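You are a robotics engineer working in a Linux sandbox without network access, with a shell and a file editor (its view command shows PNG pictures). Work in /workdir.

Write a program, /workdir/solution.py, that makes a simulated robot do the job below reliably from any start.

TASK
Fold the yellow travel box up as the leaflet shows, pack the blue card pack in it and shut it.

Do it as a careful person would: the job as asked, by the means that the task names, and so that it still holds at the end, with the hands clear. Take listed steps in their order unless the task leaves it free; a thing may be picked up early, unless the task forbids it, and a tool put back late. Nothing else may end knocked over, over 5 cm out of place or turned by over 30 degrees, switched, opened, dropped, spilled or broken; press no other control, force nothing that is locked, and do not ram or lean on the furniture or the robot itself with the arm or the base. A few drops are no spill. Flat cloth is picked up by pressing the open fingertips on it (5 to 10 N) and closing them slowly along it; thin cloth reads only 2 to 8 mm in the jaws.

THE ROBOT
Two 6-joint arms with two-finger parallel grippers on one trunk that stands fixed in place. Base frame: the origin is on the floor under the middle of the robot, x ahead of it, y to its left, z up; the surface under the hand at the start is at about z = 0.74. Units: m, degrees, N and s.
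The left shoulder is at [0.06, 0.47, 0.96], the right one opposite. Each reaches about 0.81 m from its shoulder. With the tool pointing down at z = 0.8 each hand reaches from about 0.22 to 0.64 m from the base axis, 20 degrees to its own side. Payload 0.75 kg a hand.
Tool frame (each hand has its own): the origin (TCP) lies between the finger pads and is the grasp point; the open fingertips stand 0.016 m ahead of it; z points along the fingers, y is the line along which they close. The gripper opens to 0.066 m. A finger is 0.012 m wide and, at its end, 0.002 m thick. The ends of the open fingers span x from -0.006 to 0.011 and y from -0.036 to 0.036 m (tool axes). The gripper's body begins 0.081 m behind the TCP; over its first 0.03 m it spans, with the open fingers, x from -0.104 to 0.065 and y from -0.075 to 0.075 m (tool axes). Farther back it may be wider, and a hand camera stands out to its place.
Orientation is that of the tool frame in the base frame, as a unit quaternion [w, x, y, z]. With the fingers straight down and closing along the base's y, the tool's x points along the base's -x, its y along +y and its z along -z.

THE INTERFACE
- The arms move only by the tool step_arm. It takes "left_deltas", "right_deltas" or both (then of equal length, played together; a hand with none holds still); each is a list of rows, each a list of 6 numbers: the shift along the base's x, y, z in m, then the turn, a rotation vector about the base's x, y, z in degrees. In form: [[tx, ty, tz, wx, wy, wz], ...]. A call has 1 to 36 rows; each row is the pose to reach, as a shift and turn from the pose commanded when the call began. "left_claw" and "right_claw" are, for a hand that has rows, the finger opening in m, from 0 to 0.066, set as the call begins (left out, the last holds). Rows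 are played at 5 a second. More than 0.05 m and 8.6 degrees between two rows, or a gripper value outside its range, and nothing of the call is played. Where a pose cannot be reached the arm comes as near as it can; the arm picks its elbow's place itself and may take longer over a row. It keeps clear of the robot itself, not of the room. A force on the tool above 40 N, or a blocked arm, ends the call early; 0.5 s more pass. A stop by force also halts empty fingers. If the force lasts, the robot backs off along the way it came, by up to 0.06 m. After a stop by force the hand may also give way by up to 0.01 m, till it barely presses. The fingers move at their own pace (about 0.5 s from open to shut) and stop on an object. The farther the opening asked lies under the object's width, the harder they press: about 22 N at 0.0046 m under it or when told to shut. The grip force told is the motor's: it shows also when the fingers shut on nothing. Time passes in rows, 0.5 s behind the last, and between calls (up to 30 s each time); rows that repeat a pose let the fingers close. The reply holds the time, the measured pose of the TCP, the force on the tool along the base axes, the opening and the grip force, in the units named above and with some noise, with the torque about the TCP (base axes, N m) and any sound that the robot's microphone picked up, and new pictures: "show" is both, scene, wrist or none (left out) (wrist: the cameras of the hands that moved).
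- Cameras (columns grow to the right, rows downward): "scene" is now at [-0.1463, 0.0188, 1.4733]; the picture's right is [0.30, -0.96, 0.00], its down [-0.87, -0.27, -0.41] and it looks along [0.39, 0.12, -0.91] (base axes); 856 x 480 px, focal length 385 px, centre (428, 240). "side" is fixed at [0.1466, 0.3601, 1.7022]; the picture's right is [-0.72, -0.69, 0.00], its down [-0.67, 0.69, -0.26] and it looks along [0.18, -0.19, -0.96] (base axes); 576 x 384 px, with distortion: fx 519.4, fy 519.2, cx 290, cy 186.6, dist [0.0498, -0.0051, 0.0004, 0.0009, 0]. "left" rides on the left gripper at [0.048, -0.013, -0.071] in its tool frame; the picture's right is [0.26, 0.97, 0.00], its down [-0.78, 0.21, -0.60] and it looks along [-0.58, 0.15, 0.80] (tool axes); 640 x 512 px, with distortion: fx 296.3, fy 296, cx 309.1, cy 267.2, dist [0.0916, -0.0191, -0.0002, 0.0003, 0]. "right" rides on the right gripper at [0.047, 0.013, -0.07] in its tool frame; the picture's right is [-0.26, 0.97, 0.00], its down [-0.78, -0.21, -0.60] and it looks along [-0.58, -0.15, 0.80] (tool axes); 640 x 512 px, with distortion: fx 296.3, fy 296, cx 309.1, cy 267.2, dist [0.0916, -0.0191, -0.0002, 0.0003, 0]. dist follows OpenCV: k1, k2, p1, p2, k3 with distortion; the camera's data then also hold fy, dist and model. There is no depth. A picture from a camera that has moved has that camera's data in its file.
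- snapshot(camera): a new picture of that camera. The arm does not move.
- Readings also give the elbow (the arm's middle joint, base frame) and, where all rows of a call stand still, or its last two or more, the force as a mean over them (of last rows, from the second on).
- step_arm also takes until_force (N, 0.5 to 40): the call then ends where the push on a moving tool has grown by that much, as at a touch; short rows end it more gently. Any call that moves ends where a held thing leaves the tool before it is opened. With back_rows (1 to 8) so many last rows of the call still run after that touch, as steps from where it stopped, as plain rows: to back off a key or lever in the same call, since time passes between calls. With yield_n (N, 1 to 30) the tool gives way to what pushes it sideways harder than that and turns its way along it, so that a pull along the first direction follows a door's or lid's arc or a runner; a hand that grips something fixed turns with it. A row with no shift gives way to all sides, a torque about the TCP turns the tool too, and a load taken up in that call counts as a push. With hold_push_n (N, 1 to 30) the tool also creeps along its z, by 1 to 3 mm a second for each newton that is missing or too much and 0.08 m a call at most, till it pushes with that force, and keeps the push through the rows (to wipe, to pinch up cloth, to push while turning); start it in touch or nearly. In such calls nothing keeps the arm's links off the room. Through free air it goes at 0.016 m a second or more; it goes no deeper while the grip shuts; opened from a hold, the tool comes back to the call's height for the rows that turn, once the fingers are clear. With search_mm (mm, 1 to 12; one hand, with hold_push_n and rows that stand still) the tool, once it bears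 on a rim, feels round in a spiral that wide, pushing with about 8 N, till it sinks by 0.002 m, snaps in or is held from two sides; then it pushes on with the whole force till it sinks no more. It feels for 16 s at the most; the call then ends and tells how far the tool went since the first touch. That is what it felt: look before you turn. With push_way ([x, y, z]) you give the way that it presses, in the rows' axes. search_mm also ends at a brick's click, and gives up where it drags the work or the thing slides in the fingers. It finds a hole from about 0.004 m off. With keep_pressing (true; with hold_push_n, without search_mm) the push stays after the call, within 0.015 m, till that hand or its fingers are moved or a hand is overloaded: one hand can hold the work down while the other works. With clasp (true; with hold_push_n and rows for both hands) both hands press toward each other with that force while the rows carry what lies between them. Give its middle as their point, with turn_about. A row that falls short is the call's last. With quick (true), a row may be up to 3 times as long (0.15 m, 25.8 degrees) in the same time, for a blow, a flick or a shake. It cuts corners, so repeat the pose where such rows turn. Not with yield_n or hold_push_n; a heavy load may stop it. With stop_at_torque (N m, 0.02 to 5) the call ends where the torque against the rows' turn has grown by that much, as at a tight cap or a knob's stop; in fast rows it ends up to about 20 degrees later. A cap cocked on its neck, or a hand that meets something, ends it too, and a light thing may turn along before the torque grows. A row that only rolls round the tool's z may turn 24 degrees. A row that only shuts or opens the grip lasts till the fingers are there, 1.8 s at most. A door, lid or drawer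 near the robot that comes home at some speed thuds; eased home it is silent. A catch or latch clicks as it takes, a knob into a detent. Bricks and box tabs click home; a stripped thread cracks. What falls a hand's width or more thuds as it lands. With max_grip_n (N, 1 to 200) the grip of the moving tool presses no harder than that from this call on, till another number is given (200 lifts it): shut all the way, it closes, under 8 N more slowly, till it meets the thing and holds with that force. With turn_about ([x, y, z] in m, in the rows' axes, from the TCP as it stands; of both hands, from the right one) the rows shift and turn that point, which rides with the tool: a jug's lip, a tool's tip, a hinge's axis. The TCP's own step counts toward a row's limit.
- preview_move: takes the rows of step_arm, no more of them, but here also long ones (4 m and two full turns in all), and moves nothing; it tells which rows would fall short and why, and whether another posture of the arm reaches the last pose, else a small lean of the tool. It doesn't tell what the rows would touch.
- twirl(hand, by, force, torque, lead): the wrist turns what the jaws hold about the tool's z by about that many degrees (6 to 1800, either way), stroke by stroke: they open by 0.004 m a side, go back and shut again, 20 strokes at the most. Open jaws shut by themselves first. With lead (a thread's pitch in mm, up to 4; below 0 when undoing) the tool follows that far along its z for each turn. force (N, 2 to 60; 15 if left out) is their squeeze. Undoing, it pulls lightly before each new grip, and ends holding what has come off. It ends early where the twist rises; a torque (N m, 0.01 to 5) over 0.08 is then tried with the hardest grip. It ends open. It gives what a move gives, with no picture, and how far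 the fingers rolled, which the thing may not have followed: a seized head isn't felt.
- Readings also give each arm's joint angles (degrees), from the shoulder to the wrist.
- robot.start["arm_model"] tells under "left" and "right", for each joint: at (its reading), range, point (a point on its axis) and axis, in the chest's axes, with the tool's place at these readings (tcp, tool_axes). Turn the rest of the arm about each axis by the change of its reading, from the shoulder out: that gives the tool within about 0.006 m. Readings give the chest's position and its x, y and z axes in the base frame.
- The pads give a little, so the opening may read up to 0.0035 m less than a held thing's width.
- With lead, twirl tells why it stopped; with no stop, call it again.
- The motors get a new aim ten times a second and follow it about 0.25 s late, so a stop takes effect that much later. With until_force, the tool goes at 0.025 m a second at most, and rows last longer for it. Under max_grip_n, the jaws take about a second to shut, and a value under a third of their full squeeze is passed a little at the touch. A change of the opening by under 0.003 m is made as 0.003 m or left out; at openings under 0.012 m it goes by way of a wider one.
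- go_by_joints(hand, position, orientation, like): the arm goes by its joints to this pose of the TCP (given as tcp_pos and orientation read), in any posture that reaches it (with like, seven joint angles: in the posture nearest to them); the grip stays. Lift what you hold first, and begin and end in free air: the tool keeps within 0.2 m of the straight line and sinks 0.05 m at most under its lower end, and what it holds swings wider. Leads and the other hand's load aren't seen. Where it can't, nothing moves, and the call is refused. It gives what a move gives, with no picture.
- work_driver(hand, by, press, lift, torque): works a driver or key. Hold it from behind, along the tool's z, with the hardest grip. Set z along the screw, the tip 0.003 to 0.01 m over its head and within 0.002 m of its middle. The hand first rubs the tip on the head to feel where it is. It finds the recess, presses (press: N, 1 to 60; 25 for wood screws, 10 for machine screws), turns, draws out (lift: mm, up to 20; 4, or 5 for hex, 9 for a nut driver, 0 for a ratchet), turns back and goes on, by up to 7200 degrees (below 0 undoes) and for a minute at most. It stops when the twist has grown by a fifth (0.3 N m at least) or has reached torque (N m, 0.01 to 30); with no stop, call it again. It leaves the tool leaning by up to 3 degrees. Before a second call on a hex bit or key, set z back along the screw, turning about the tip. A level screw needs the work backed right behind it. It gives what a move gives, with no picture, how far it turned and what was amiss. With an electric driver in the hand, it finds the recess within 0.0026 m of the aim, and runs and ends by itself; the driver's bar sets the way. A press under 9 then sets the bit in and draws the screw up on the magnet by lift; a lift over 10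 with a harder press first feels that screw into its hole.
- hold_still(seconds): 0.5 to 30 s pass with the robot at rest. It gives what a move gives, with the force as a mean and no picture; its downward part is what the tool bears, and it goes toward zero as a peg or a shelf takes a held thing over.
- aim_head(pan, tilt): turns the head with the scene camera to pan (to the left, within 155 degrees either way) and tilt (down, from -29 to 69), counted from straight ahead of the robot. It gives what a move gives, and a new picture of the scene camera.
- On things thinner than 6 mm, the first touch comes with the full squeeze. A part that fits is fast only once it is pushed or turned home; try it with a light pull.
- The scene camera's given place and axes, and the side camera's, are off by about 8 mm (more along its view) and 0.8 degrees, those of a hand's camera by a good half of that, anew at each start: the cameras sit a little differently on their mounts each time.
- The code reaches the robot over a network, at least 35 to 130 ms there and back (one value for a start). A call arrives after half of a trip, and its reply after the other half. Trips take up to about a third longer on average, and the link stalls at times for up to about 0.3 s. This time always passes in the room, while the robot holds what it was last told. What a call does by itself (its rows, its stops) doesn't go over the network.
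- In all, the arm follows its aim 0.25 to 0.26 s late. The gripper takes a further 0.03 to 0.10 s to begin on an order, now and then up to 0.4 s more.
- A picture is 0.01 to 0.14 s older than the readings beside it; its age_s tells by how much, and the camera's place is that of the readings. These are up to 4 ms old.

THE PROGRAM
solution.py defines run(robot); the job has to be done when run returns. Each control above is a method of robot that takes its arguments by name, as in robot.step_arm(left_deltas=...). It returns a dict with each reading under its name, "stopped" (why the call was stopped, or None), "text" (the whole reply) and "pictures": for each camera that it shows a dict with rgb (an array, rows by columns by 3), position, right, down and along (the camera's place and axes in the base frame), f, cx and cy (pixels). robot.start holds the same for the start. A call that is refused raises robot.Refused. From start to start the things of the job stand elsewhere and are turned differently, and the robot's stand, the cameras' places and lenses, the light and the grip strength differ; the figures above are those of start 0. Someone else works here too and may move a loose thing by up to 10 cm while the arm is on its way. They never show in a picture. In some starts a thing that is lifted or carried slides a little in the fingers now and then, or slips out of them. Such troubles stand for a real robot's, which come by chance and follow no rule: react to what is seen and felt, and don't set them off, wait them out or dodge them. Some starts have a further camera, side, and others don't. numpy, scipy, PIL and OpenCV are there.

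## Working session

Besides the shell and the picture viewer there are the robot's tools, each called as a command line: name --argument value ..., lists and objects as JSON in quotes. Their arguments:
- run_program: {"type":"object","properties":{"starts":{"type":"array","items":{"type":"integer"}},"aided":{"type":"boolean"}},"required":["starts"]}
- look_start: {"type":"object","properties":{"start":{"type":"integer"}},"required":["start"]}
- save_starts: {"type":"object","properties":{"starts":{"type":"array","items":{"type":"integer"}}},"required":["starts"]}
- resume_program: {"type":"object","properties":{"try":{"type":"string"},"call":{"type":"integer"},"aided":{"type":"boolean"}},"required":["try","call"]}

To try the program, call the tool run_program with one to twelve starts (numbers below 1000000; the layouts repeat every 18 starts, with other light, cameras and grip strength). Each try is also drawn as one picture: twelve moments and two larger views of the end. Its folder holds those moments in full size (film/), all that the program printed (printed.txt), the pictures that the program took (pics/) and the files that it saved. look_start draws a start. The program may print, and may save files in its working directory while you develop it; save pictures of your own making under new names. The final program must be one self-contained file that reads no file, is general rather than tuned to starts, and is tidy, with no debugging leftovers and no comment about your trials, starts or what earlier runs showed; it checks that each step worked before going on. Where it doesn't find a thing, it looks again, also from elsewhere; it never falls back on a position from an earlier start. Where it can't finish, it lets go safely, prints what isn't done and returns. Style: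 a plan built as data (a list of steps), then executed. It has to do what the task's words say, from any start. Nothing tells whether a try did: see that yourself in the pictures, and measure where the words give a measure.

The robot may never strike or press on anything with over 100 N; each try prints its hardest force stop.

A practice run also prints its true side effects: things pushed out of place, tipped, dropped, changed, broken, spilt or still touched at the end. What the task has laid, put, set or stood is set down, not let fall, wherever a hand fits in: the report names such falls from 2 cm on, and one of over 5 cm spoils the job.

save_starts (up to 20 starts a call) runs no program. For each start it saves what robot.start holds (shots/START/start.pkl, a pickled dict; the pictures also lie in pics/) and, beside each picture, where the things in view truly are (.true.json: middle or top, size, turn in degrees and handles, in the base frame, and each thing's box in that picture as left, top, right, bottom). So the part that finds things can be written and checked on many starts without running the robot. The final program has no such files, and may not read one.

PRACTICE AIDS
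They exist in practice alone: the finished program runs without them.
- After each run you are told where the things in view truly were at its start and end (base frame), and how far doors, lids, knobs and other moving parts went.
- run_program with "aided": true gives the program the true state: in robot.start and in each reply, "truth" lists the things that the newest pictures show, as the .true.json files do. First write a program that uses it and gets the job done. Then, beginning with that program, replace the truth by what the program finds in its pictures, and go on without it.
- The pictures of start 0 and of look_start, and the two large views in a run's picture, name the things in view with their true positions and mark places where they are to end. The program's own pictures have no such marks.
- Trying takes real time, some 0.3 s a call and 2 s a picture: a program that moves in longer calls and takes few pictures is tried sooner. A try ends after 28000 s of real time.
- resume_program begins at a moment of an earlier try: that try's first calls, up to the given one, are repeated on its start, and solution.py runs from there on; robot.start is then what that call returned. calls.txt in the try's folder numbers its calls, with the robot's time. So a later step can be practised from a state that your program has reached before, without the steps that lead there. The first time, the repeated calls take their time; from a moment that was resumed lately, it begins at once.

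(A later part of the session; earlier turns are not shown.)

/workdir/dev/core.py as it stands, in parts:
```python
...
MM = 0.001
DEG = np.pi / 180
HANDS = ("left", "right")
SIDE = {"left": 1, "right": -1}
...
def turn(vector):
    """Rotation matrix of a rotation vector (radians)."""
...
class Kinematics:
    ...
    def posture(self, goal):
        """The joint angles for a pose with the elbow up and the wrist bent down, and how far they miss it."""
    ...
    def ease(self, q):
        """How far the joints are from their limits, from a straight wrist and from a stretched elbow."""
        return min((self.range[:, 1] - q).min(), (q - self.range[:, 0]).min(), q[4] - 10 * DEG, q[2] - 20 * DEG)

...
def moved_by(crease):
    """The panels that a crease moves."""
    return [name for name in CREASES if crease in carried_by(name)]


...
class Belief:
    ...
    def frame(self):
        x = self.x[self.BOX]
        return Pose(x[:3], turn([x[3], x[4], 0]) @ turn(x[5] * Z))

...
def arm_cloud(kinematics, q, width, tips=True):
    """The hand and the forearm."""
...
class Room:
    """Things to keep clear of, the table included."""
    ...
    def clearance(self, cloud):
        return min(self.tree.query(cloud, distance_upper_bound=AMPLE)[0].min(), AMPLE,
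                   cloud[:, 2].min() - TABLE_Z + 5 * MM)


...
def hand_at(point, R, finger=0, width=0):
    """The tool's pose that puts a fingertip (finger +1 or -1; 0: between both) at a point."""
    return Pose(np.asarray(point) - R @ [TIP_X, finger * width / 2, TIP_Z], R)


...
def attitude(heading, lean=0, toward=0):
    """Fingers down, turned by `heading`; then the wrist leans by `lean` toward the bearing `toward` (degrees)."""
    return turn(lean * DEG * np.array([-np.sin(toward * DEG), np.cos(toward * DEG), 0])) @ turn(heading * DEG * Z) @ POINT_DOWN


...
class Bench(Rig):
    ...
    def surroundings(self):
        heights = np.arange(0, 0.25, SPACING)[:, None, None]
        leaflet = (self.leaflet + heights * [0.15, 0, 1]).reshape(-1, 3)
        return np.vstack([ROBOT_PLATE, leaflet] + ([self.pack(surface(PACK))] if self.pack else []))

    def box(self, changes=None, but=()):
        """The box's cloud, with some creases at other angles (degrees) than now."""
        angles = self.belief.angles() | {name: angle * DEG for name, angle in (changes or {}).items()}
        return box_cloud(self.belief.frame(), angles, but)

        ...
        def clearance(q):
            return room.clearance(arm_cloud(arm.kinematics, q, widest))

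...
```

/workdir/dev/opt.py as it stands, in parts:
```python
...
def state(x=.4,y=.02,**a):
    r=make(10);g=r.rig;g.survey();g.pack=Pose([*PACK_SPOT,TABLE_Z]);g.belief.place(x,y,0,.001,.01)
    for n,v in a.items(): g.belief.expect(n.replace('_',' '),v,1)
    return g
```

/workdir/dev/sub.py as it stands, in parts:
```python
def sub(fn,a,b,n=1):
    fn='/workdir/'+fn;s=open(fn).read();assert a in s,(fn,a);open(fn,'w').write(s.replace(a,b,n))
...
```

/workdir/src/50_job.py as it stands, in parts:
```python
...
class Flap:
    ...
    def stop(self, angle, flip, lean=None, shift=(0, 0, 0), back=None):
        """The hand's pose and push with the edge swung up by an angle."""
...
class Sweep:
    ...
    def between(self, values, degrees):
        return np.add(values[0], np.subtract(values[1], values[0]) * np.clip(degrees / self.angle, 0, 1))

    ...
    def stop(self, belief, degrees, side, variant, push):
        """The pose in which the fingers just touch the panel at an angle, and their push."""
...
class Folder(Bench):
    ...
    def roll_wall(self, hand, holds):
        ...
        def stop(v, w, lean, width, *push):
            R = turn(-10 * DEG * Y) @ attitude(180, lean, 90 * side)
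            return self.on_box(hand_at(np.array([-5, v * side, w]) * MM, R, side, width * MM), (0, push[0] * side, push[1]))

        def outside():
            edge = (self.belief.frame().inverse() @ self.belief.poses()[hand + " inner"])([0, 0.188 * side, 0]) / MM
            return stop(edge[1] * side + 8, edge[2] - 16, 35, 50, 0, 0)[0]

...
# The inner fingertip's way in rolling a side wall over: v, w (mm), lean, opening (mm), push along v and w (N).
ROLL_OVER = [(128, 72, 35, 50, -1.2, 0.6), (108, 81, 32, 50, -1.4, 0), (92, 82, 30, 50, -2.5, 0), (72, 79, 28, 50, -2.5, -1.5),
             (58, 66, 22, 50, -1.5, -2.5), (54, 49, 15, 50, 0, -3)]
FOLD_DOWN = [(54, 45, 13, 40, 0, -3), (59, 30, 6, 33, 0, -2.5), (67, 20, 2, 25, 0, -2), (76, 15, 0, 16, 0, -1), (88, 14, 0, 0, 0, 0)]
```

```bash
cd /workdir && cat dev/harness.py dev/dry.py dev/f5.py dev/opt.py dev/build.py dev/sub.py
```

```text
# ---- development harness
import pickle,os,time,glob
np.set_printoptions(precision=2,suppress=True,linewidth=170)
def overlay(belief,view,gamma=.75):
    im=(255*(view.rgb/255.)**gamma).astype(np.uint8).copy();cam=belief.camera(view)[0];poses=belief.poses()
    P=np.array([poses[NAMES[k]](p) for k,p in zip(BLANK.panel,BLANK.point)]);px=view.project(cam,P)
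    ok=view.inside(px)&(cam.inverse()(P)[:,2]>.02);lab,reach=BLANK.cast(poses,cam.p,unit(P-cam.p));ok&=reach>np.linalg.norm(P-cam.p,axis=1)-.004
    for q in px[ok]: im[int(q[1]+.5),int(q[0]+.5)]=(255,0,0)
    for q in getattr(view,'matched',[]):
        if view.inside(q): im[int(q[1]+.5),int(q[0]+.5)]=(0,0,255)
    return im
def sheet(ims,fn,cols=3):
    h=max(i.shape[0] for i in ims);w=max(i.shape[1] for i in ims);W=np.zeros((h*((len(ims)+cols-1)//cols),w*cols,3),np.uint8)
    for k,i in enumerate(ims): W[k//cols*h:k//cols*h+i.shape[0],k%cols*w:k%cols*w+i.shape[1]]=i
    cv2.imwrite(fn,W[...,::-1])
LOG=[]
class Count:
    """counts calls like calls.txt does"""
    def __init__(s,robot,n=0): s._r=robot;s.n=n;s.start=robot.start;s.truth={}
    def __getattr__(s,k):
        if k in('dry','g'): return None
        f=getattr(s._r,k)
        def call(**kw):
            s.n+=1;r=f(**kw)
            if 'left_tcp_pos' in r and getattr(s,'g',None):
                s.g.take(r);LOG.append((s.n,k,{h:(a.kinematics.solve(a.command,a.joints)[0],a.joints,a.force,np.array(r[h+'_moment']),a.aim) for h,a in s.g.arms.items()}));pickle.dump(LOG,open('log.pkl','wb'))
            for key,val in r.items():
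                if key not in s.start and key not in('pictures','truth','stopped','text','taken') and 'mean' not in key and 'allow' not in key and 'sound' not in key: print('  KEY',s.n,key,val)
            if r.get('pictures'): s.truth={t['name'].replace('yellow travel box ','').replace(' wall','').replace(' lid',''):t for t in r.get('truth',[])}
            for key,val in r.items():
                if 'sound' in key or 'hear' in key: print('  SOUND',s.n,key,val)
            return r
        return call
def ang(g,names=None):
    T=g.robot.truth;b=T.get('yellow travel box')
    short=lambda n:''.join(w[0] for w in n.split()) if ' ' in n else n
    return (f"box {b['centre']} {b['yaw']+90:.0f} t{b['tilt']} " if b else '')+' '.join(f"{short(n)}={t['now']:.0f}" for n,t in sorted(T.items()) if 'now' in t and (abs(t['now'])>=.5 if names is None else n in names))
def checkpoint(g,name,extra=None):
    r=g.robot;g.robot=None;rep=g.reply;g.reply=None
    pickle.dump((r.n,{h:{k:(v if not isinstance(v,Pose) else (v.p,v.R)) for k,v in a.__dict__.items() if k!='kinematics'} for h,a in g.arms.items()},g.belief.x,g.belief.P,getattr(g,'start0',None) or {k:v for k,v in r.start.items() if k!='pictures'},extra),open(f'ck_{name}.pkl','wb'));g.robot=r;g.reply=rep
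    print('CHECKPOINT',name,'call',r.n)
def restore(robot,path):
    n,arms,x,P,st,extra=pickle.load(open(path,'rb'))
    c=Count(robot,n);c.start=st;g=Rig(c);c.g=g;g.start0=st;g.belief.x,g.belief.P=x,P
    for h,d in arms.items():
        for k,v in d.items(): setattr(g.arms[h],k,Pose(*v) if isinstance(v,tuple) else v)
    g.reply=robot.start;g.extra=extra
    return g
SHOTS=[]
def shot(g,cam,tag='',crop=True):
    v=g.view(cam);im=(255*(v.rgb/255.)**.75).astype(np.uint8)
    if cam=='scene':
        c=v.project(v.stated,g.belief.frame()([0.03,0,.04])).astype(int);x0=np.clip(c[0]-100,0,im.shape[1]-200);y0=np.clip(c[1]-80,0,im.shape[0]-160)
        im=cv2.resize(im[y0:y0+160,x0:x0+200],(480,384),interpolation=cv2.INTER_CUBIC)
    else: im=cv2.resize(im[::-1,::-1],(480,384),interpolation=cv2.INTER_AREA)
    im=im.copy();cv2.putText(im,f'{len(SHOTS)} {cam} {tag}',(5,16),0,.55,(255,255,255),1);SHOTS.append(im);sheet(SHOTS,'sheet.png',4)
    print(f'[{len(SHOTS)-1}] {tag}:',ang(g));return v
def tip(g,h,finger=0):
    return (g.belief.frame().inverse()@g.tool(h))([TIP_X,finger*g.arms[h].width/2,TIP_Z])*1e3
def B(g,p,R,finger=0,width=0): return g.belief.frame()@hand_at(np.array(p)*MM,R,finger,width)
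def calib(robot):
    g=Rig(Count(robot));g.robot.g=g;b=g.belief
    for h in HANDS: g.jump(h,Pose([.33,.3*SIDE[h],1.0],attitude(-30*SIDE[h])))
    g.take(g.robot.aim_head(pan=5,tilt=55));v=g.view('scene',g.reply)
    sc,x,y,yaw=find_blank(b,v);b.place(x,y,yaw,20*MM,2*DEG);b.fit(v,b.box_edges)
    for h in HANDS:
        s=SIDE[h]
        for k,(p,R) in enumerate([((0,60*s,130),attitude(-20*s,10,120*s)),((-20,110*s,70),attitude(-90*s,30,100*s)),((30,120*s,60),attitude(0,35,90*s))]):
            g.move({h:[B(g,p,R)]},speed=.2,spin=40,show='wrist');v=g.view(h,g.reply)
            if k==0: b.fit(v,b.finger_edges)
            n=b.fit(v,b.box_edges)
        g.move({h:[B(g,(0,220*s,120),attitude(-40*s,30,90*s))]},speed=.2,spin=40)
    return g
def F(g,f): return g.belief.frame().R@np.array(f,float)
def low(g,p,R,width=0,fingers=(1,-1)):
    "pose with the lowest tip corner at box point p (mm)"
    c=np.array([finger_corner(0,s,0,f,width) for s in(-1,1) for f in fingers])@R.T;k=c[c[:,2]<c[:,2].min()+1e-4].mean(0)
    return g.belief.frame()@Pose(np.array(p)*MM-k,R)
def lowtip(g,h):
    T=g.belief.frame().inverse()@g.tool(h);c=T(np.array([finger_corner(0,s,0,f,g.arms[h].width) for s in(-1,1) for f in (1,-1)]));return c[c[:,2]<c[:,2].min()+1e-3].mean(0)*1e3
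def look(g,h,tag=''):
    b=g.belief;b.doubt(2*MM,1*DEG);v=shot(g,h,tag);n=b.fit(v,b.box_edges);return n
def zoom(g,h,finger,tag=''):
    v=g.view(h,g.reply if g.reply.get('pictures',{}).get(h) else None);b=g.belief
    c=v.project(b.camera(v)[0],g.tool(h)([TIP_X,finger*g.arms[h].width/2,TIP_Z])).astype(int);a=(255*(v.rgb/255.)**.6).astype(np.uint8)
    im=cv2.resize(cv2.getRectSubPix(a,(125,100),(float(c[0]),float(c[1])))[::-1,::-1],(300,240),interpolation=cv2.INTER_CUBIC).copy()
    cv2.putText(im,tag,(5,16),0,.55,(255,255,255),1);SHOTS.append(im);sheet(SHOTS,'sheet.png',5)
# ---- job harness
VIEWS=[]
def pack_state(g):
    enc=lambda v:('POSE',v.p,v.R) if isinstance(v,Pose) else v
    return dict(n=g.robot.n,arms={h:{k:enc(v) for k,v in a.__dict__.items() if k!='kinematics'} for h,a in g.arms.items()},x=g.belief.x.copy(),P=g.belief.P.copy(),
      own={k:enc(v) for k,v in g.__dict__.items() if k not in('robot','arms','belief','reply')},start={k:v for k,v in g.robot.start.items() if k not in('pictures','truth')})
def unpack_state(g,d):
    dec=lambda v:Pose(*v[1:]) if isinstance(v,tuple) and len(v)==3 and isinstance(v[0],str) and v[0]=='POSE' else v
    g.belief.x,g.belief.P=d['x'].copy(),d['P'].copy()
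    for h,a in d['arms'].items():
        for k,v in a.items(): setattr(g.arms[h],k,dec(v))
    for k,v in d['own'].items(): setattr(g,k,dec(v))
class Dev(Folder):
    verbose=True;active='left'
    def view(s,camera,reply=None):
        reply=reply or s.robot.snapshot(camera=camera);v=super().view(camera,reply)
        if getattr(s.robot,'dry',0)!=1:
            os.makedirs('views',exist_ok=True);pickle.dump(dict(camera=camera,picture=reply['pictures'][camera],state=pack_state(s),truth=s.robot.truth),open(f'views/{s.robot.n:03d}_{camera}.pkl','wb'))
        return v
    def ck(s,name):
        if getattr(s.robot,'dry',0)==1: return
        pickle.dump(pack_state(s),open(f'ck_{name}.pkl','wb'));print('CK',name,'call',s.robot.n)
    def choose(s,hand,*a,**k):
        r=super().choose(hand,*a,**k)
        if s.verbose:
            t=''
            if isinstance(r,Pose):
                z=-r.R[:,2];t='tip %s lean %.0f to %.0f cube %.0f'%((r([TIP_X,0,TIP_Z])*1e3).round(),np.arccos(min(1,z[2]))/DEG,np.arctan2(z[1],z[0])/DEG,np.arctan2(r.R[1,0],r.R[0,0])/DEG)
            if isinstance(r,tuple) and isinstance(r[0],np.ndarray):
                z=-r[0][:,2];t='lean %.0f to %.0f cube %.0f %s'%(np.arccos(min(1,z[2]))/DEG,np.arctan2(z[1],z[0])/DEG,np.arctan2(r[0][1,0],r[0][0,0])/DEG,r[1])
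            elif isinstance(r,tuple) and isinstance(r[0],Pose):
                r0=r[0];z=-r0.R[:,2];t='tip %s lean %.0f to %.0f cube %.0f %s'%((r0([TIP_X,0,TIP_Z])*1e3).round(),np.arccos(min(1,z[2]))/DEG,np.arctan2(z[1],z[0])/DEG,np.arctan2(r0.R[1,0],r0.R[0,0])/DEG,'stays'*r[1])
            elif isinstance(r,tuple) and isinstance(r[0],tuple): t=r[0]
            elif isinstance(r,tuple): t=[x for x in r if isinstance(x,(int,float))]
            print('  chose',hand,'clear %.0f cost %.1f ease %.0f'%(s.chosen[0]*1e3,s.chosen[1]*1e3,s.chosen[2]),t)
        return r
    def truths(s):
        "true angles into the belief"
        for n in CREASES:
            t=s.robot.truth.get(TRUE.get(n,n))
            if t: s.belief.expect(n,t['now'],1.5)
    def note(s,tag,cam=None):
        if getattr(s.robot,'dry',0)==1: return
        h=other(s.holder) if s.holder else s.active;v=s.view(cam or h);a=s.arms[h];f=s.belief.frame().R.T@a.force
        print(f'[{len(SHOTS)}] {tag}: tip',lowtip(s,h).round(1),'f',f.round(),'w %.0f'%(a.width*1e3),ang(s),'| bel %.0f %.0f %.0f seen %d %.2f'%(*s.belief.frame().p[:2]*1e3,s.belief.x[35]/DEG,*getattr(s,'seen',(0,0))))
        im=(255*(v.rgb/255.)**.7).astype(np.uint8)
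        if v.camera=='scene':
            c=v.project(v.stated,s.belief.frame()([0.02,0,.06])).astype(int);x0=np.clip(c[0]-100,0,im.shape[1]-200);y0=np.clip(c[1]-80,0,im.shape[0]-160);im=cv2.resize(im[y0:y0+160,x0:x0+200],(400,320),interpolation=cv2.INTER_CUBIC)
        else: im=cv2.resize(im[::-1,::-1],(400,320),interpolation=cv2.INTER_AREA)
        im=im.copy();cv2.putText(im,f'{len(SHOTS)} {tag}',(5,16),0,.55,(255,255,255),1);SHOTS.append(im);sheet(SHOTS,'sheet.png',4)
TRUE={'tuck':'tuck flap'}
def begin(robot,path=None):
    if getattr(robot,'dry',0)==1: return robot.rig
    if path is None:
        g=Dev(Count(robot));g.robot.g=g;g.reply=robot.start;return g
    d=pickle.load(open('/workdir/runs/'+path,'rb'));c=Count(robot,d['n']);c.start=d['start'];g=Dev(c);c.g=g;unpack_state(g,d);g.reply={};return g
def load_view(fn):
    d=pickle.load(open(fn,'rb'))
    class R: start=d['state']['start'];n=0;truth=d['truth'];dry=1
    g=Dev(R);unpack_state(g,d['state']);return g,g.view(d['camera'],{'pictures':{d['camera']:d['picture']}})
def tipzoom(fn,finger=1,half=30,scale=6):
    g,v=load_view(fn);h=v.camera;b=g.belief;cam=b.camera(v)[0];T=g.tool(h);w=g.arms[h].width
    c=v.project(cam,T([TIP_X,finger*w/2,TIP_Z]));a=(255*(v.rgb/255.)**.55).astype(np.uint8)
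    im=cv2.resize(cv2.getRectSubPix(a,(2*half,2*half),(float(c[0]),float(c[1])))[::-1,::-1],None,fx=scale,fy=scale,interpolation=cv2.INTER_CUBIC).copy()
    cv2.putText(im,os.path.basename(fn)[:3],(5,16),0,.55,(255,255,255),1);return im


def true_angle(g,n):
    if getattr(g.robot,'dry',0)==1: return g.belief.angle(n)[0]
    t=g.robot.truth.get(TRUE.get(n,n));return t['now'] if t else g.belief.angle(n)[0]
def until(g,n,least,f,tries=4):
    for k in range(tries):
        f()
        a=true_angle(g,n)
        if a>=least: return
        if getattr(g.robot,'dry',0)!=1: g.truths()
    raise Failed(n+' not up')
"""dry run: python3 dev/dry.py devfile layouts..."""
import sys,json;sys.path.insert(0,'/workdir/dev')
from core import *
import core
class DryRobot:
    dry=1;n=0;truth={};rows=0
    def hold_still(s,seconds): s.rows+=5*seconds;return {}
class Dry(Dev):
    def follow(s,rows,grip=None,pause=0,**o):
        for h,w in (grip or {}).items(): s.arms[h].width=w
        n=len(next(iter(rows.values())));s.robot.rows+=n+pause+3;s.robot.n+=1;worst=1
        for k in range(n):
            for h,p in rows.items():
                a=s.arms[h];old=a.kinematics.pose(a.aim);a.aim=a.joints=p[k][0];a.push=p[k][1];g=old.gap(a.kinematics.pose(a.aim))
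                if g[0]>.046 or g[1]>8*DEG: print('   BIG ROW',g)
                if a.aim[4]<8*DEG: s.warn(f'{h} wrist straight')
            if k%2==0 or k==n-1:
                for h in rows:
                    b=s.body(h);c=cKDTree(s.body(other(h))).query(b,distance_upper_bound=.03)[0].min()
                    if c<.012: s.warn(f'hands {c*1e3:.0f}')
                    c=cKDTree(ROBOT_PLATE).query(b,distance_upper_bound=.03)[0].min()
                    if c<.012: s.warn(f'plate {h} {c*1e3:.0f}')
        s.reply={}
    warned=None
    def warn(s,t):
        k=(s.robot.n,t.split()[0])
        if k!=s.warned: print('   WARN call',s.robot.n,t)
        s.warned=k
    def jump(s,h,pose): a=s.arms[h];a.joints=a.kinematics.posture(pose)[0];a.anchor()
    def take(s,r): pass
    def picture(s,c): return None
    def look(s,*a,**k): pass
    def truths(s): pass
    def survey(s):
        for h in HANDS: s.jump(h,parking(h))
    def calibrate_roughly(s):
        f=s.belief.fit;s.belief.fit=lambda *a:None;L=s.leaflet;core.find_leaflet=lambda *a:L;super().calibrate_roughly()
def make(n):
    st=pickle.load(open(f'/workdir/shots/{n}/start.pkl','rb'));r=DryRobot();r.start=st;g=r.rig=Dry(r);b=g.belief
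    d=json.load(open(f'/workdir/shots/{n}/pics/000_scene.true.json'));d=d if isinstance(d,list) else d['things'];T={t['name']:t for t in d}
    t=T['yellow travel box'];b.place(*t['centre'][:2],(t['yaw']+90)*DEG,.001,.01);t=T['blue card pack'];g.pack=Pose([*t['centre'][:2],TABLE_Z],turn((t['yaw']+90)*DEG*Z))
    g.leaflet=FL(b,Rig.view(g,'scene',st));g.reply={}
    def fp(*a):
        p=g.aim('right').p
        return 1,(Pose([*PACK_SPOT,TABLE_Z],g.pack.R) if np.linalg.norm(p[:2]-PACK_SPOT)<.02 else g.pack)
    core.find_pack=fp
    return r
FL=find_leaflet
if __name__=='__main__':
    ns=dict(core.__dict__);exec(open(sys.argv[1]).read(),ns)
    for n in sys.argv[2:]:
        r=make(int(n));t=time.time();print('== layout',n)
        if len(sys.argv)>4: r.rig.verbose=False
        try: ns['run'](r)
        except Failed as e:
            import traceback;print('   FAILED',e,[f.name for f in traceback.extract_tb(e.__traceback__)][1:])
        print('   calls',r.n,'robot time %.0f cpu %.0f'%(r.rows/5,time.time()-t))
def run(robot):
    g=begin(robot,'032_start10/ck_right_back.pkl');dry=getattr(robot,'dry',0)==1;h='left'
    if dry:
        g.survey();g.belief.place(.41,.035,-.05,.001,.01);g.pack=Pose([*PACK_SPOT,TABLE_Z])
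        for n,a in (('front',82),('back',81),('lid',6),('left wing',21)): g.belief.expect(n,a,1)
        for n in CREASES:
            if 'ear' in n: g.belief.expect(n,75,1)
    else: g.belief.expect('front',82,1)
    for h in HANDS if dry else HANDS[:1]:
        s=SIDE[h];holds=grid((-20,-10,0),-s*np.array([0,20,40,60]))
        g.scoop(h,side_flap(h),115,holds)
        g.belief.expect(h+' outer',47,8);g.belief.expect(h+' top',12,6);g.belief.expect(h+' inner',12,6);g.look(h);print([g.belief.angle(h+n) for n in (' outer',' top',' inner')]);g.ck(h+'_up')
        g.roll_wall(h,holds);g.ck(h+'_rolled')
"""offline search of attitudes for a sweep"""
import sys;sys.path.insert(0,'/workdir/dev')
from dry import *
from scipy.optimize import differential_evolution
HAND_BODY = cKDTree(gripper_cloud(0)[gripper_cloud(0)[:, 2] < -50 * MM])
FING=CLOSED_FINGERS[::2]
def score(g,hand,name,spots,angles,x,detail=False,wback=.5,frames=None):
    side=SIDE[hand];moving=[e for e in CREASES if name in carried_by(e)]
    A,Bb=attitude(x[2]*side,x[0],x[1]*side),attitude((x[2]+x[5])*side,x[3],x[4]*side)
    key=(name,tuple(angles));C=g.__dict__.setdefault('cache',{})
    if key not in C:
        st=[fold(g.belief.frame(),g.belief.angles()|{name:a*DEG}) for a in angles]
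        C[key]=(st,[np.vstack([p[e](PANEL_CLOUDS[e][::3]) for e in moving]) for p in st],cKDTree(np.vstack([g.box(but=moving),g.surroundings()])))
    st,cards,tree=C[key];poses=[];backs=[];cl=[];own=[];tab=[]
    for k,P in enumerate(st):
        t=k/(len(st)-1);R=g.belief.frame().R@Pose(R=A).toward(Pose(R=Bb),t).R;spot=np.array(spots[0])*(1-t)+np.array(spots[1])*t
        pose=hand_at(P[name](np.array([*spot,0])*MM),R);n=P[name].R[:,2];d=np.full(len(FING),-1.)
        for e in moving:
            l=(P[e].inverse()@pose)(FING);d=np.maximum(d,np.where(BLANK.label(l)==NAMES.index(e),l[:,2],-1))
        backs.append(TIP_Z-FING[d>d.max()-.0005,2].min());pose=Pose(pose.p-(d.max()+CARD/2)*n,R);poses.append(pose)
        c=pose(gripper_cloud(0));cl.append(min(.025,tree.query(c,distance_upper_bound=.03)[0].min()));tab.append(pose(HAND_BODY.data)[:,2].min()-TABLE_Z)
        own.append(min(.025,HAND_BODY.query(pose.inverse()(cards[k]),distance_upper_bound=.03)[0].min()))
    ease=min(g.track(hand,[Pose(p.p+[dx,dy,0],p.R) for p in poses[::2]+poses[-1:]])[1] for dx,dy in ((.012,.012),(-.012,-.012)))/DEG
    s=min(min(cl),min(own),min(tab))*1e3-wback*np.mean(backs[:3])*1e3-.6*max(0,14-ease)-.02*(abs(x[0]-x[3])+abs(x[1]-x[4])+abs(x[5]))
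    if detail: return 's %.1f'%s,np.round(x),'clear',(np.array(cl)*1e3).round(),'own %.0f tab %.0f ease %.0f'%(min(own)*1e3,min(tab)*1e3,ease),'back',(np.array(backs)*1e3).round()
    return -s
def search(g,hand,name,spots,angles,bounds=None,seed=0,**k):
    bounds=bounds or [(10,65),(30,150),(-200,200),(10,65),(30,150),(-70,70)]
    r=differential_evolution(lambda x:score(g,hand,name,spots,angles,x,**k),bounds,popsize=8,maxiter=22,seed=seed,polish=False,tol=0)
    print(hand,name,*score(g,hand,name,spots,angles,np.round(r.x/5)*5,True,**k),flush=True)
def state(x=.4,y=.02,**a):
    r=make(10);g=r.rig;g.survey();g.pack=Pose([*PACK_SPOT,TABLE_Z]);g.belief.place(x,y,0,.001,.01)
    for n,v in a.items(): g.belief.expect(n.replace('_',' '),v,1)
    return g
import sys,glob
s=''.join(open(f).read() for f in sorted(glob.glob('/workdir/src/*.py')))
open('/workdir/dev/core.py','w').write(s+'\n'+open('/workdir/dev/harness.py').read())
if len(sys.argv)>1: s+='\n'+open('/workdir/dev/harness.py').read()+'\n'+open(sys.argv[1]).read()
open('/workdir/solution.py','w').write(s)
compile(s,'solution.py','exec')
def sub(fn,a,b,n=1):
    fn='/workdir/'+fn;s=open(fn).read();assert a in s,(fn,a);open(fn,'w').write(s.replace(a,b,n))
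def between(fn,a,b,new):
    fn='/workdir/'+fn;s=open(fn).read();i=s.index(a);j=s.index(b,i+1) if b else len(s);open(fn,'w').write(s[:i]+new+s[j:])
```

```bash
cd /workdir && python3 dev/build.py && cat > dev/t8.py <<'E'
from opt import *
A=dict(front=82,back=81,lid=6,left_wing=21,right_wing=3,left_front_ear=75,right_front_ear=75,left_back_ear=75,right_back_ear=75)
for hand in HANDS:
  g=state(.405,.03,**A);side=SIDE[hand]
  room=Room(g.surroundings(),g.box(but=moved_by(hand+' outer')+[hand+' front ear',hand+' back ear']))
  for heading,u in ((0,0),(180,-20)):
    print(hand,'heading',heading,'rows: side lean; cols: front lean -10..30 ; entries clear/ease/roll')
    for (v,w,wd,leans) in ((128,72,50,(0,15,30)),(54,49,50,(0,8,15)),(88,14,0,(0,))):
      for a in leans:
        row=[]
        for b in (-10,-5,0,5,10,20,25,30):
            R=turn(-b*DEG*Y)@attitude(heading,a,90*side)
            f=side if heading else -side
            p=g.belief.frame()@hand_at(np.array([u,v*side,w])*MM,R,f,wd*MM)
            k=g.arms[hand].kinematics;q,miss=k.posture(p)
            row.append('%3.0f/%3.0f/%4.0f'%(room.clearance(arm_cloud(k,q,wd*MM))*1e3,k.ease(q)/DEG if miss<5e-4 else -9,q[5]/DEG))
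        print(v,a,' '.join(row))
E
cd dev && python3 t8.py
```

```text
left heading 0 rows: side lean; cols: front lean -10..30 ; entries clear/ease/roll
128 0  13/ 35/  34  21/ 38/  36  25/ 40/  39  25/ 42/  43  25/ 36/  49  25/ 27/  64  25/ 24/  74  25/ 22/  87
128 15  16/ 39/  20  22/ 40/  20  25/ 34/  21  25/ 28/  23  25/ 21/  26  25/  9/  39  25/  3/  56  25/  0/  90
128 30  25/ 40/  -1  25/ 34/  -4  25/ 28/  -8  25/ 22/ -12  25/ 17/ -19  25/  6/ -43  25/  3/ -69  25/  3/-103
54 0   1/ 24/  40   2/ 27/  43   2/ 30/  46   2/ 32/  50   2/ 34/  55   5/ 33/  69  16/ 30/  78  25/ 28/  88
54 8   2/ 28/  35   2/ 30/  37   2/ 33/  39   2/ 35/  43   2/ 31/  48   3/ 21/  64  15/ 18/  76  25/ 16/  90
54 15   2/ 30/  28   2/ 32/  29   1/ 34/  31   2/ 29/  33   6/ 22/  37   5/ 11/  54  15/  7/  71  25/  6/  95
88 0   1/ 22/  39   1/ 25/  42   1/ 27/  45   2/ 29/  50   2/ 31/  55   2/ 27/  72   9/ 25/  83   9/ 24/  95
left heading 180 rows: side lean; cols: front lean -10..30 ; entries clear/ease/roll
128 0   9/ 30/-145  12/ 33/-142  19/ 37/-138  25/ 39/-134  25/ 34/-128  25/ 26/-111  25/ 24/-100  25/ 22/ -87
128 15  25/ 16/-159  25/ 16/-159  25/ 18/-157  25/ 20/-155  25/ 18/-152  25/  6/-134  25/  2/-110  25/  1/ -72
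128 30  25/ -9/ 175  25/  0/ 175  25/  4/ 171  25/ 10/ 165  25/ 14/ 158  25/  4/ 126  25/  2/  95  25/  4/  63
54 0   2/ 28/-138  10/ 31/-135  17/ 33/-132  23/ 35/-127  25/ 36/-122  25/ 31/-107  25/ 29/ -97  25/ 28/ -86
54 8   1/ 31/-144   4/ 33/-142  13/ 36/-139  19/ 33/-135  25/ 28/-129  25/ 19/-111  25/ 17/ -97  25/ 16/ -82
54 15   2/ 24/-151   6/ 25/-150  12/ 27/-148  19/ 25/-145  25/ 20/-139  25/  9/-118  25/  6/ -98  25/  6/ -73
88 0   2/ 26/-139   4/ 28/-136  10/ 30/-132  17/ 32/-127  16/ 33/-121   8/ 26/-103   4/ 24/ -92   1/ 24/ -80
right heading 0 rows: side lean; cols: front lean -10..30 ; entries clear/ease/roll
128 0  18/ 28/  40  25/ 31/  42  25/ 34/  45  25/ 36/  49  25/ 38/  53  25/ 34/  67  25/ 31/  75  25/ 29/  85
128 15  24/ 34/  28  25/ 36/  28  25/ 37/  30  25/ 31/  32  25/ 25/  36  25/ 13/  51  25/  9/  65  25/  6/  87
128 30  25/ 36/   8  25/ 33/   5  25/ 27/   3  25/ 21/  -0  25/ 15/  -5  25/  3/ -21  25/ -2/ -47  25/ -3/-105
54 0   1/ 14/  46   1/ 18/  48   1/ 21/  50   1/ 23/  54   1/ 26/  58   5/ 28/  69  16/ 29/  77  25/ 30/  85
54 8   1/ 20/  41   2/ 23/  43   1/ 25/  45   1/ 27/  48   2/ 29/  53   5/ 28/  66  16/ 25/  75  25/ 23/  86
54 15   0/ 23/  36   2/ 25/  37   1/ 28/  38   2/ 30/  41   6/ 28/  45   5/ 18/  60  15/ 14/  72  25/ 12/  88
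88 0   1/ 13/  45   1/ 16/  47   1/ 19/  50   1/ 21/  54   1/ 23/  58   1/ 26/  72  13/ 27/  80   9/ 27/  89
right heading 180 rows: side lean; cols: front lean -10..30 ; entries clear/ease/roll
128 0  12/ 32/-139  19/ 35/-136  25/ 37/-133  25/ 39/-129  25/ 40/-123  25/ 33/-109  25/ 30/-100  25/ 29/ -89
128 15  25/ 23/-152  25/ 25/-150  25/ 27/-148  25/ 28/-145  25/ 22/-141  25/ 11/-122  25/  8/-105  25/  6/ -82
128 30  25/  2/-173  25/ -9/-175  25/ -9/-175  25/ -9/ 175  25/  2/ 173  25/  0/ 150  25/ -4/ 108  25/ -2/  53
54 0   8/ 19/-133  16/ 22/-130  25/ 25/-127  25/ 27/-124  25/ 28/-119  25/ 31/-106  25/ 31/ -99  25/ 31/ -91
54 8   9/ 24/-138  15/ 26/-136  23/ 28/-133  25/ 30/-129  25/ 32/-124  25/ 27/-109  25/ 24/ -99  25/ 23/ -88
54 15   9/ 27/-144  16/ 29/-142  24/ 31/-140  25/ 31/-136  25/ 25/-131  25/ 16/-114  25/ 13/-100  25/ 12/ -84
88 0   6/ 17/-134  15/ 20/-131  20/ 22/-128  19/ 24/-124  16/ 26/-118   8/ 28/-104   4/ 28/ -95   1/ 28/ -86
```

```bash
cd /workdir && python3 - <<'E'
import sys;sys.path.insert(0,'dev')
from sub import *
f='src/50_job.py'
sub(f,"R = turn(-10 * DEG * Y) @ attitude(180, lean, 90 * side)","R = turn(-7 * DEG * Y) @ attitude(180, lean, 90 * side)")
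sub(f,"np.array([-5, v * side, w])","np.array([-18, v * side, w])")
sub(f,"stop(edge[1] * side + 8, edge[2] - 16, 35, 50, 0, 0)","stop(edge[1] * side + 11, edge[2] - 16, 15, 50, 0, 0)")
between(f,"ROLL_OVER = [","FOLD_DOWN = [","""ROLL_OVER = [(130, 72, 15, 50, -1.2, 0.6), (110, 81, 15, 50, -1.4, 0), (92, 82, 15, 50, -2.5, 0), (72, 79, 15, 50, -2.5, -1.5),
             (58, 66, 15, 50, -1.5, -2.5), (54, 49, 15, 50, 0, -3)]
""")
E
python3 dev/build.py dev/f5.py && python3 dev/dry.py dev/f5.py 10
```

```text
== layout 10
  chose left clear 11 cost 0.0 ease 27 [1]
  chose right clear 15 cost 3.0 ease 21 tip [-10. -40.   1.] lean 15 to -125 cube 91 
[(np.float64(47.0), np.float64(8.000000000205175)), (np.float64(12.0), np.float64(6.000000000273568)), (np.float64(12.0), np.float64(6.000000000273568))]
  chose right clear 8 cost -1.2 ease 21 tip [-10. -40.   1.] lean 15 to -125 cube 91 stays
   WARN call 21 hands 10
   WARN call 22 hands 8
   WARN call 23 hands 11
   WARN call 24 hands 11
  chose right clear 9 cost 0.0 ease 20 [-1]
  chose left clear 9 cost 2.6 ease 25 tip [-10.  20.   1.] lean 15 to 90 cube 44 
   WARN call 39 hands 10
[(np.float64(47.0), np.float64(8.000000000205175)), (np.float64(12.0), np.float64(6.000000000273568)), (np.float64(12.0), np.float64(6.000000000273568))]
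  chose left clear 7 cost 3.8 ease 24 tip [-10.  40.   1.] lean 15 to 125 cube -91 
   WARN call 51 hands 10
   WARN call 52 hands 7
   WARN call 53 hands 11
   WARN call 54 hands 11
   calls 55 robot time 125 cpu 10
```

resume_program --try "032_start10" --call 173 --aided true

```text
start 10: the program crashed; ended at 520 s after 41 calls; force stops 0; side effects: travel box is still touched; travel box left side is still touched; travel box left inner is still touched; picture: runs/033_start10/film.png
truly, at the start (base frame, m): yellow travel box middle [0.398, 0.168, 0.741], turned -76.0 degrees; blue card pack middle [0.419, -0.208, 0.752], turned -86.0 degrees; yellow travel box inside top [0.402, 0.169, 0.742], turned -76.0 degrees; yellow travel box left outer wall middle [0.37, 0.279, 0.741], turned to -0.0 degrees (shut 90.0, open 0.0); yellow travel box left front ear middle [0.295, 0.258, 0.741], turned to -0.0 degrees (shut 90.0, open 0.0); yellow travel box left wall top middle [0.364, 0.304, 0.741], turned to 0.0 degrees (shut 90.0, open 0.0); yellow travel box left inner wall middle [0.357, 0.329, 0.741], turned to 0.0 degrees (shut 90.0, open 0.0); yellow travel box front wall middle [0.322, 0.149, 0.741], turned to 0.0 degrees (shut 90.0, open 0.0); yellow travel box left back ear middle [0.446, 0.297, 0.741], turned to 0.0 degrees (shut 90.0, open 0.0); yellow travel box back wall middle [0.475, 0.188, 0.741], turned to -0.0 degrees (shut 90.0, open 0.0); yellow travel box right front ear middle [0.351, 0.04, 0.741], turned to -0.0 degrees (shut 90.0, open 0.0); yellow travel box left lid wing middle [0.529, 0.305, 0.741], turned to 0.0 degrees (shut 90.0, open 0.0); yellow travel box right inner wall middle [0.439, 0.008, 0.741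], turned to 0.0 degrees (shut 90.0, open 0.0); yellow travel box right wall top middle [0.433, 0.033, 0.741], turned to 0.0 degrees (shut 90.0, open 0.0); yellow travel box right outer wall middle [0.427, 0.058, 0.741], turned to 0.0 degrees (shut 90.0, open 0.0); yellow travel box lid middle [0.551, 0.208, 0.741], turned to -0.0 degrees (shut 90.0, open 0.0)
truly, at the end (base frame, m): yellow travel box middle [0.414, 0.03, 0.741], turned -95.0 degrees; blue card pack middle [0.36, -0.25, 0.752], turned -86.0 degrees; yellow travel box inside top [0.418, 0.03, 0.742], turned -95.0 degrees; yellow travel box left front ear middle [0.384, 0.121, 0.767], turned to 90.3 degrees (shut 90.0, open 0.0); yellow travel box left inner wall middle [0.42, 0.104, 0.773], turned to 107.9 degrees (shut 90.0, open 0.0); yellow travel box left wall top middle [0.421, 0.119, 0.79], turned to 35.7 degrees (shut 90.0, open 0.0); yellow travel box left outer wall middle [0.421, 0.121, 0.765], turned to 89.8 degrees (shut 90.0, open 0.0); yellow travel box right front ear middle [0.369, -0.061, 0.767], turned to 75.3 degrees (shut 90.0, open 0.0); yellow travel box right outer wall middle [0.404, -0.084, 0.741], turned to 0.1 degrees (shut 90.0, open 0.0); yellow travel box right back ear middle [0.444, -0.068, 0.767], turned to 74.2 degrees (shut 90.0, open 0.0); yellow travel box left back ear middle [0.457, 0.115, 0.768], turned to 90.3 degrees (shut 90.0, open 0.0); yellow travel box right wall top middle [0.402, -0.11, 0.741], turned to -0.3 degrees (shut 90.0, open 0.0); yellow travel box front wall middle [0.353, 0.035, 0.764], turned to 78.8 degrees (shut 90.0, open 0.0); yellow travel box back wall middle [0.474, 0.025, 0.764], turned to 77.9 degrees (shut 90.0, open 0.0); yellow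 travel box right inner wall middle [0.4, -0.135, 0.741], turned to 0.5 degrees (shut 90.0, open 0.0); yellow travel box left lid wing middle [0.488, 0.123, 0.845], turned to 20.4 degrees (shut 90.0, open 0.0)
truly, parts that move: yellow travel box left outer wall turns from 90 (shut) to 0 (open) degrees: -0 at the start, -0 to 95.5 on the way, 89.8 at the end; yellow travel box left front ear turns from 90 (shut) to 0 (open) degrees: -0 at the start, -8.9 to 130.3 on the way, 90.3 at the end; yellow travel box left wall top turns from 90 (shut) to 0 (open) degrees: 0 at the start, 0 to 50.6 on the way, 35.7 at the end; yellow travel box left inner wall turns from 90 (shut) to 0 (open) degrees: 0 at the start, 0 to 107.9 on the way, 107.9 at the end; yellow travel box front wall turns from 90 (shut) to 0 (open) degrees: 0 at the start, 0 to 86.1 on the way, 78.8 at the end; yellow travel box left back ear turns from 90 (shut) to 0 (open) degrees: 0 at the start, -1.4 to 123.7 on the way, 90.3 at the end; yellow travel box back wall turns from 90 (shut) to 0 (open) degrees: -0 at the start, -0 to 86.1 on the way, 77.9 at the end; yellow travel box right front ear turns from 90 (shut) to 0 (open) degrees: -0 at the start, -8 to 127.3 on the way, 75.3 at the end
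173.   94.1] f [ 3. -1. -3.] w 56 box [0.413, 0.03, 0.741] -5 t0 back=75 front=79 lbe=76 lfe=78 li=1 lo=50 lt=18 lw=20 rbe=74 rfe=75 ri=0 | bel 411 38 -3 seen 158 0.60
[(np.float64(51.801528975966534), np.float64(1.0796076511470207)), (np.float64(14.704001550202712), np.float64(4.556043725688346)), (np.float64(14.717803615511498), np.float64(4.160226828642801))]
CK left_up call 199
  chose right clear 9 cost 3.6 ease 17 tip [  0. -60.   1.] lean 15 to -160 cube 46 
[9] outside: tip [-21.6 188.6  57.4] f [-2.  3.  1.] w 50 box [0.413, 0.03, 0.741] -5 t0 back=75 front=79 lbe=76 lfe=78 li=2 lo=51 lt=19 lw=20 rbe=74 rfe=75 ri=0 | bel 413 39 -4 seen 169 0.72
[10] upright: tip [-22.8 135.5  69.3] f [-1.  3.  0.] w 50 box [0.413, 0.03, 0.741] -5 t0 back=75 front=79 lbe=88 lfe=88 li=2 lo=84 lt=21 lw=20 rbe=74 rfe=75 ri=0 | bel 413 39 -4 seen 169 0.72
[11] level: tip [-23.7 102.3  34.1] f [-2.  3.  3.] w 50 box [0.413, 0.03, 0.741] -5 t0 back=76 front=79 lbe=100 lfe=101 li=44 lo=92 lt=50 lw=20 rbe=74 rfe=75 ri=0 | bel 413 39 -4 seen 169 0.72
[12] down 40: tip [-23.9  95.3  33.4] f [-3.  3.  3.] w 40 box [0.413, 0.03, 0.741] -5 t0 back=76 front=79 lbe=96 lfe=95 li=59 lo=91 lt=47 lw=20 rbe=74 rfe=75 ri=0 | bel 413 39 -4 seen 169 0.72
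[13] down 33: tip [-24.3  92.3  25.7] f [-3.  3.  4.] w 33 box [0.413, 0.03, 0.741] -5 t0 back=77 front=79 lbe=90 lfe=90 li=91 lo=89 lt=39 lw=20 rbe=74 rfe=75 ri=0 | bel 413 39 -4 seen 169 0.72
  KEY 214 stopped in row 4 (left hand) the held thing left the tool; the commanded pose is now the measured one
Traceback (most recent call last):
  File "solution.py", line 1564, in run
    g.roll_wall(h,holds);g.ck(h+'_rolled')
    ~~~~~~~~~~~^^^^^^^^^
  File "solution.py", line 1346, in roll_wall
    self.move({hand: [stop(*row)]}, speed=0.04, grip={hand: row[3] * MM}, pause=2 if row[3] else 6)
    ~~~~~~~~~^^^^^^^^^^^^^^^^^^^^^^^^^^^^^^^^^^^^^^^^^^^^^^^^^^^^^^^^^^^^^^^^^^^^^^^^^^^^^^^^^^^^^^
  File "solution.py", line 818, in move
    self.follow(rows, **options)
    ~~~~~~~~~~~^^^^^^^^^^^^^^^^^
  File "solution.py", line 851, in follow
    raise Failed(f"a move was cut short: {trouble}")
<run_path>.Failed: a move was cut short: stopped in row 4 (left hand): the held thing left the tool; the commanded pose is now the measured one
```

```bash
cd /workdir && head -14 runs/033_start10/printed.txt | cut -c1-230
```

```text
  chose left clear 11 cost 0.0 ease 26 [1]
  chose right clear 11 cost 2.4 ease 14 tip [-20. -60.   1.] lean 0 to -180 cube -45 
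[0] edge -16.7 0.9 -0.1: tip [-24.7 189.   -1.1] f [-5. 11.  8.] w 57 box [0.411, 0.031, 0.741] -4 t0 back=81 front=82 lbe=73 lfe=77 lo=1 rbe=74 rfe=75 ri=0 | bel 410 38 -3 seen 55 0.53
[1] nudged -16.4 1.9 4.2: tip [-24.4 189.6   3.2] f [ 0.  3. -2.] w 56 box [0.411, 0.031, 0.741] -4 t0 back=81 front=82 lbe=73 lfe=77 li=1 lo=2 lt=1 rbe=74 rfe=75 ri=0 | bel 410 38 -3 seen 55 0.53
[2] dropped -16.2 7.3 3.7: tip [-24.2 194.8   2.7] f [ 3. -3. -1.] w 56 box [0.411, 0.031, 0.741] -4 t0 back=81 front=82 lbe=73 lfe=77 li=1 lo=1 lt=1 rbe=74 rfe=75 ri=0 | bel 410 38 -3 seen 55 0.53
[3] second -17.2 0.8 0.4: tip [-25.2 188.8  -0.7] f [-2.  8.  2.] w 57 box [0.411, 0.031, 0.741] -4 t0 back=81 front=82 lbe=73 lfe=77 li=1 lo=1 lt=1 rbe=74 rfe=75 ri=0 | bel 410 38 -3 seen 55 0.53
[4] wedged -2.3 -4.0 0.9: tip [-10.3 183.6  -0.1] f [1. 2. 2.] w 56 box [0.413, 0.03, 0.741] -5 t0 back=81 front=82 lbe=72 lfe=77 li=2 lo=3 lt=2 lw=20 rbe=74 rfe=75 ri=0 | bel 412 37 -4 seen 76 0.66
[5] left outer 30: tip [-10.4 165.5  42.1] f [ 1.  2. -3.] w 56 box [0.413, 0.03, 0.741] -5 t0 back=81 front=82 lbe=72 lfe=77 li=8 lo=25 lt=9 lw=20 rbe=74 rfe=75 ri=0 | bel 412 37 -4 seen 76 0.66
[6] left outer 90: tip [-8.5 90.7 80.9] f [-3.  3.  1.] w 56 box [0.413, 0.03, 0.741] -5 t0 back=76 front=80 lbe=88 lfe=88 li=6 lo=86 lt=7 lw=20 rbe=74 rfe=75 ri=0 | bel 412 37 -4 seen 76 0.66
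[7] left outer 115: tip [-7.5 59.5 69.3] f [2. 2. 2.] w 56 box [0.413, 0.03, 0.741] -5 t0 back=76 front=80 lbe=111 lfe=119 li=12 lo=96 lt=36 lw=20 lid=5 rbe=74 rfe=75 | bel 412 37 -4 seen 76 0.66
[8] rest 61: tip [ -5.6 173.   94.1] f [ 3. -1. -3.] w 56 box [0.413, 0.03, 0.741] -5 t0 back=75 front=79 lbe=76 lfe=78 li=1 lo=50 lt=18 lw=20 rbe=74 rfe=75 ri=0 | bel 411 38 -3 seen 158 0.60
[(np.float64(51.801528975966534), np.float64(1.0796076511470207)), (np.float64(14.704001550202712), np.float64(4.556043725688346)), (np.float64(14.717803615511498), np.float64(4.160226828642801))]
CK left_up call 199
  chose right clear 9 cost 3.6 ease 17 tip [  0. -60.   1.] lean 15 to -160 cube 46 
```

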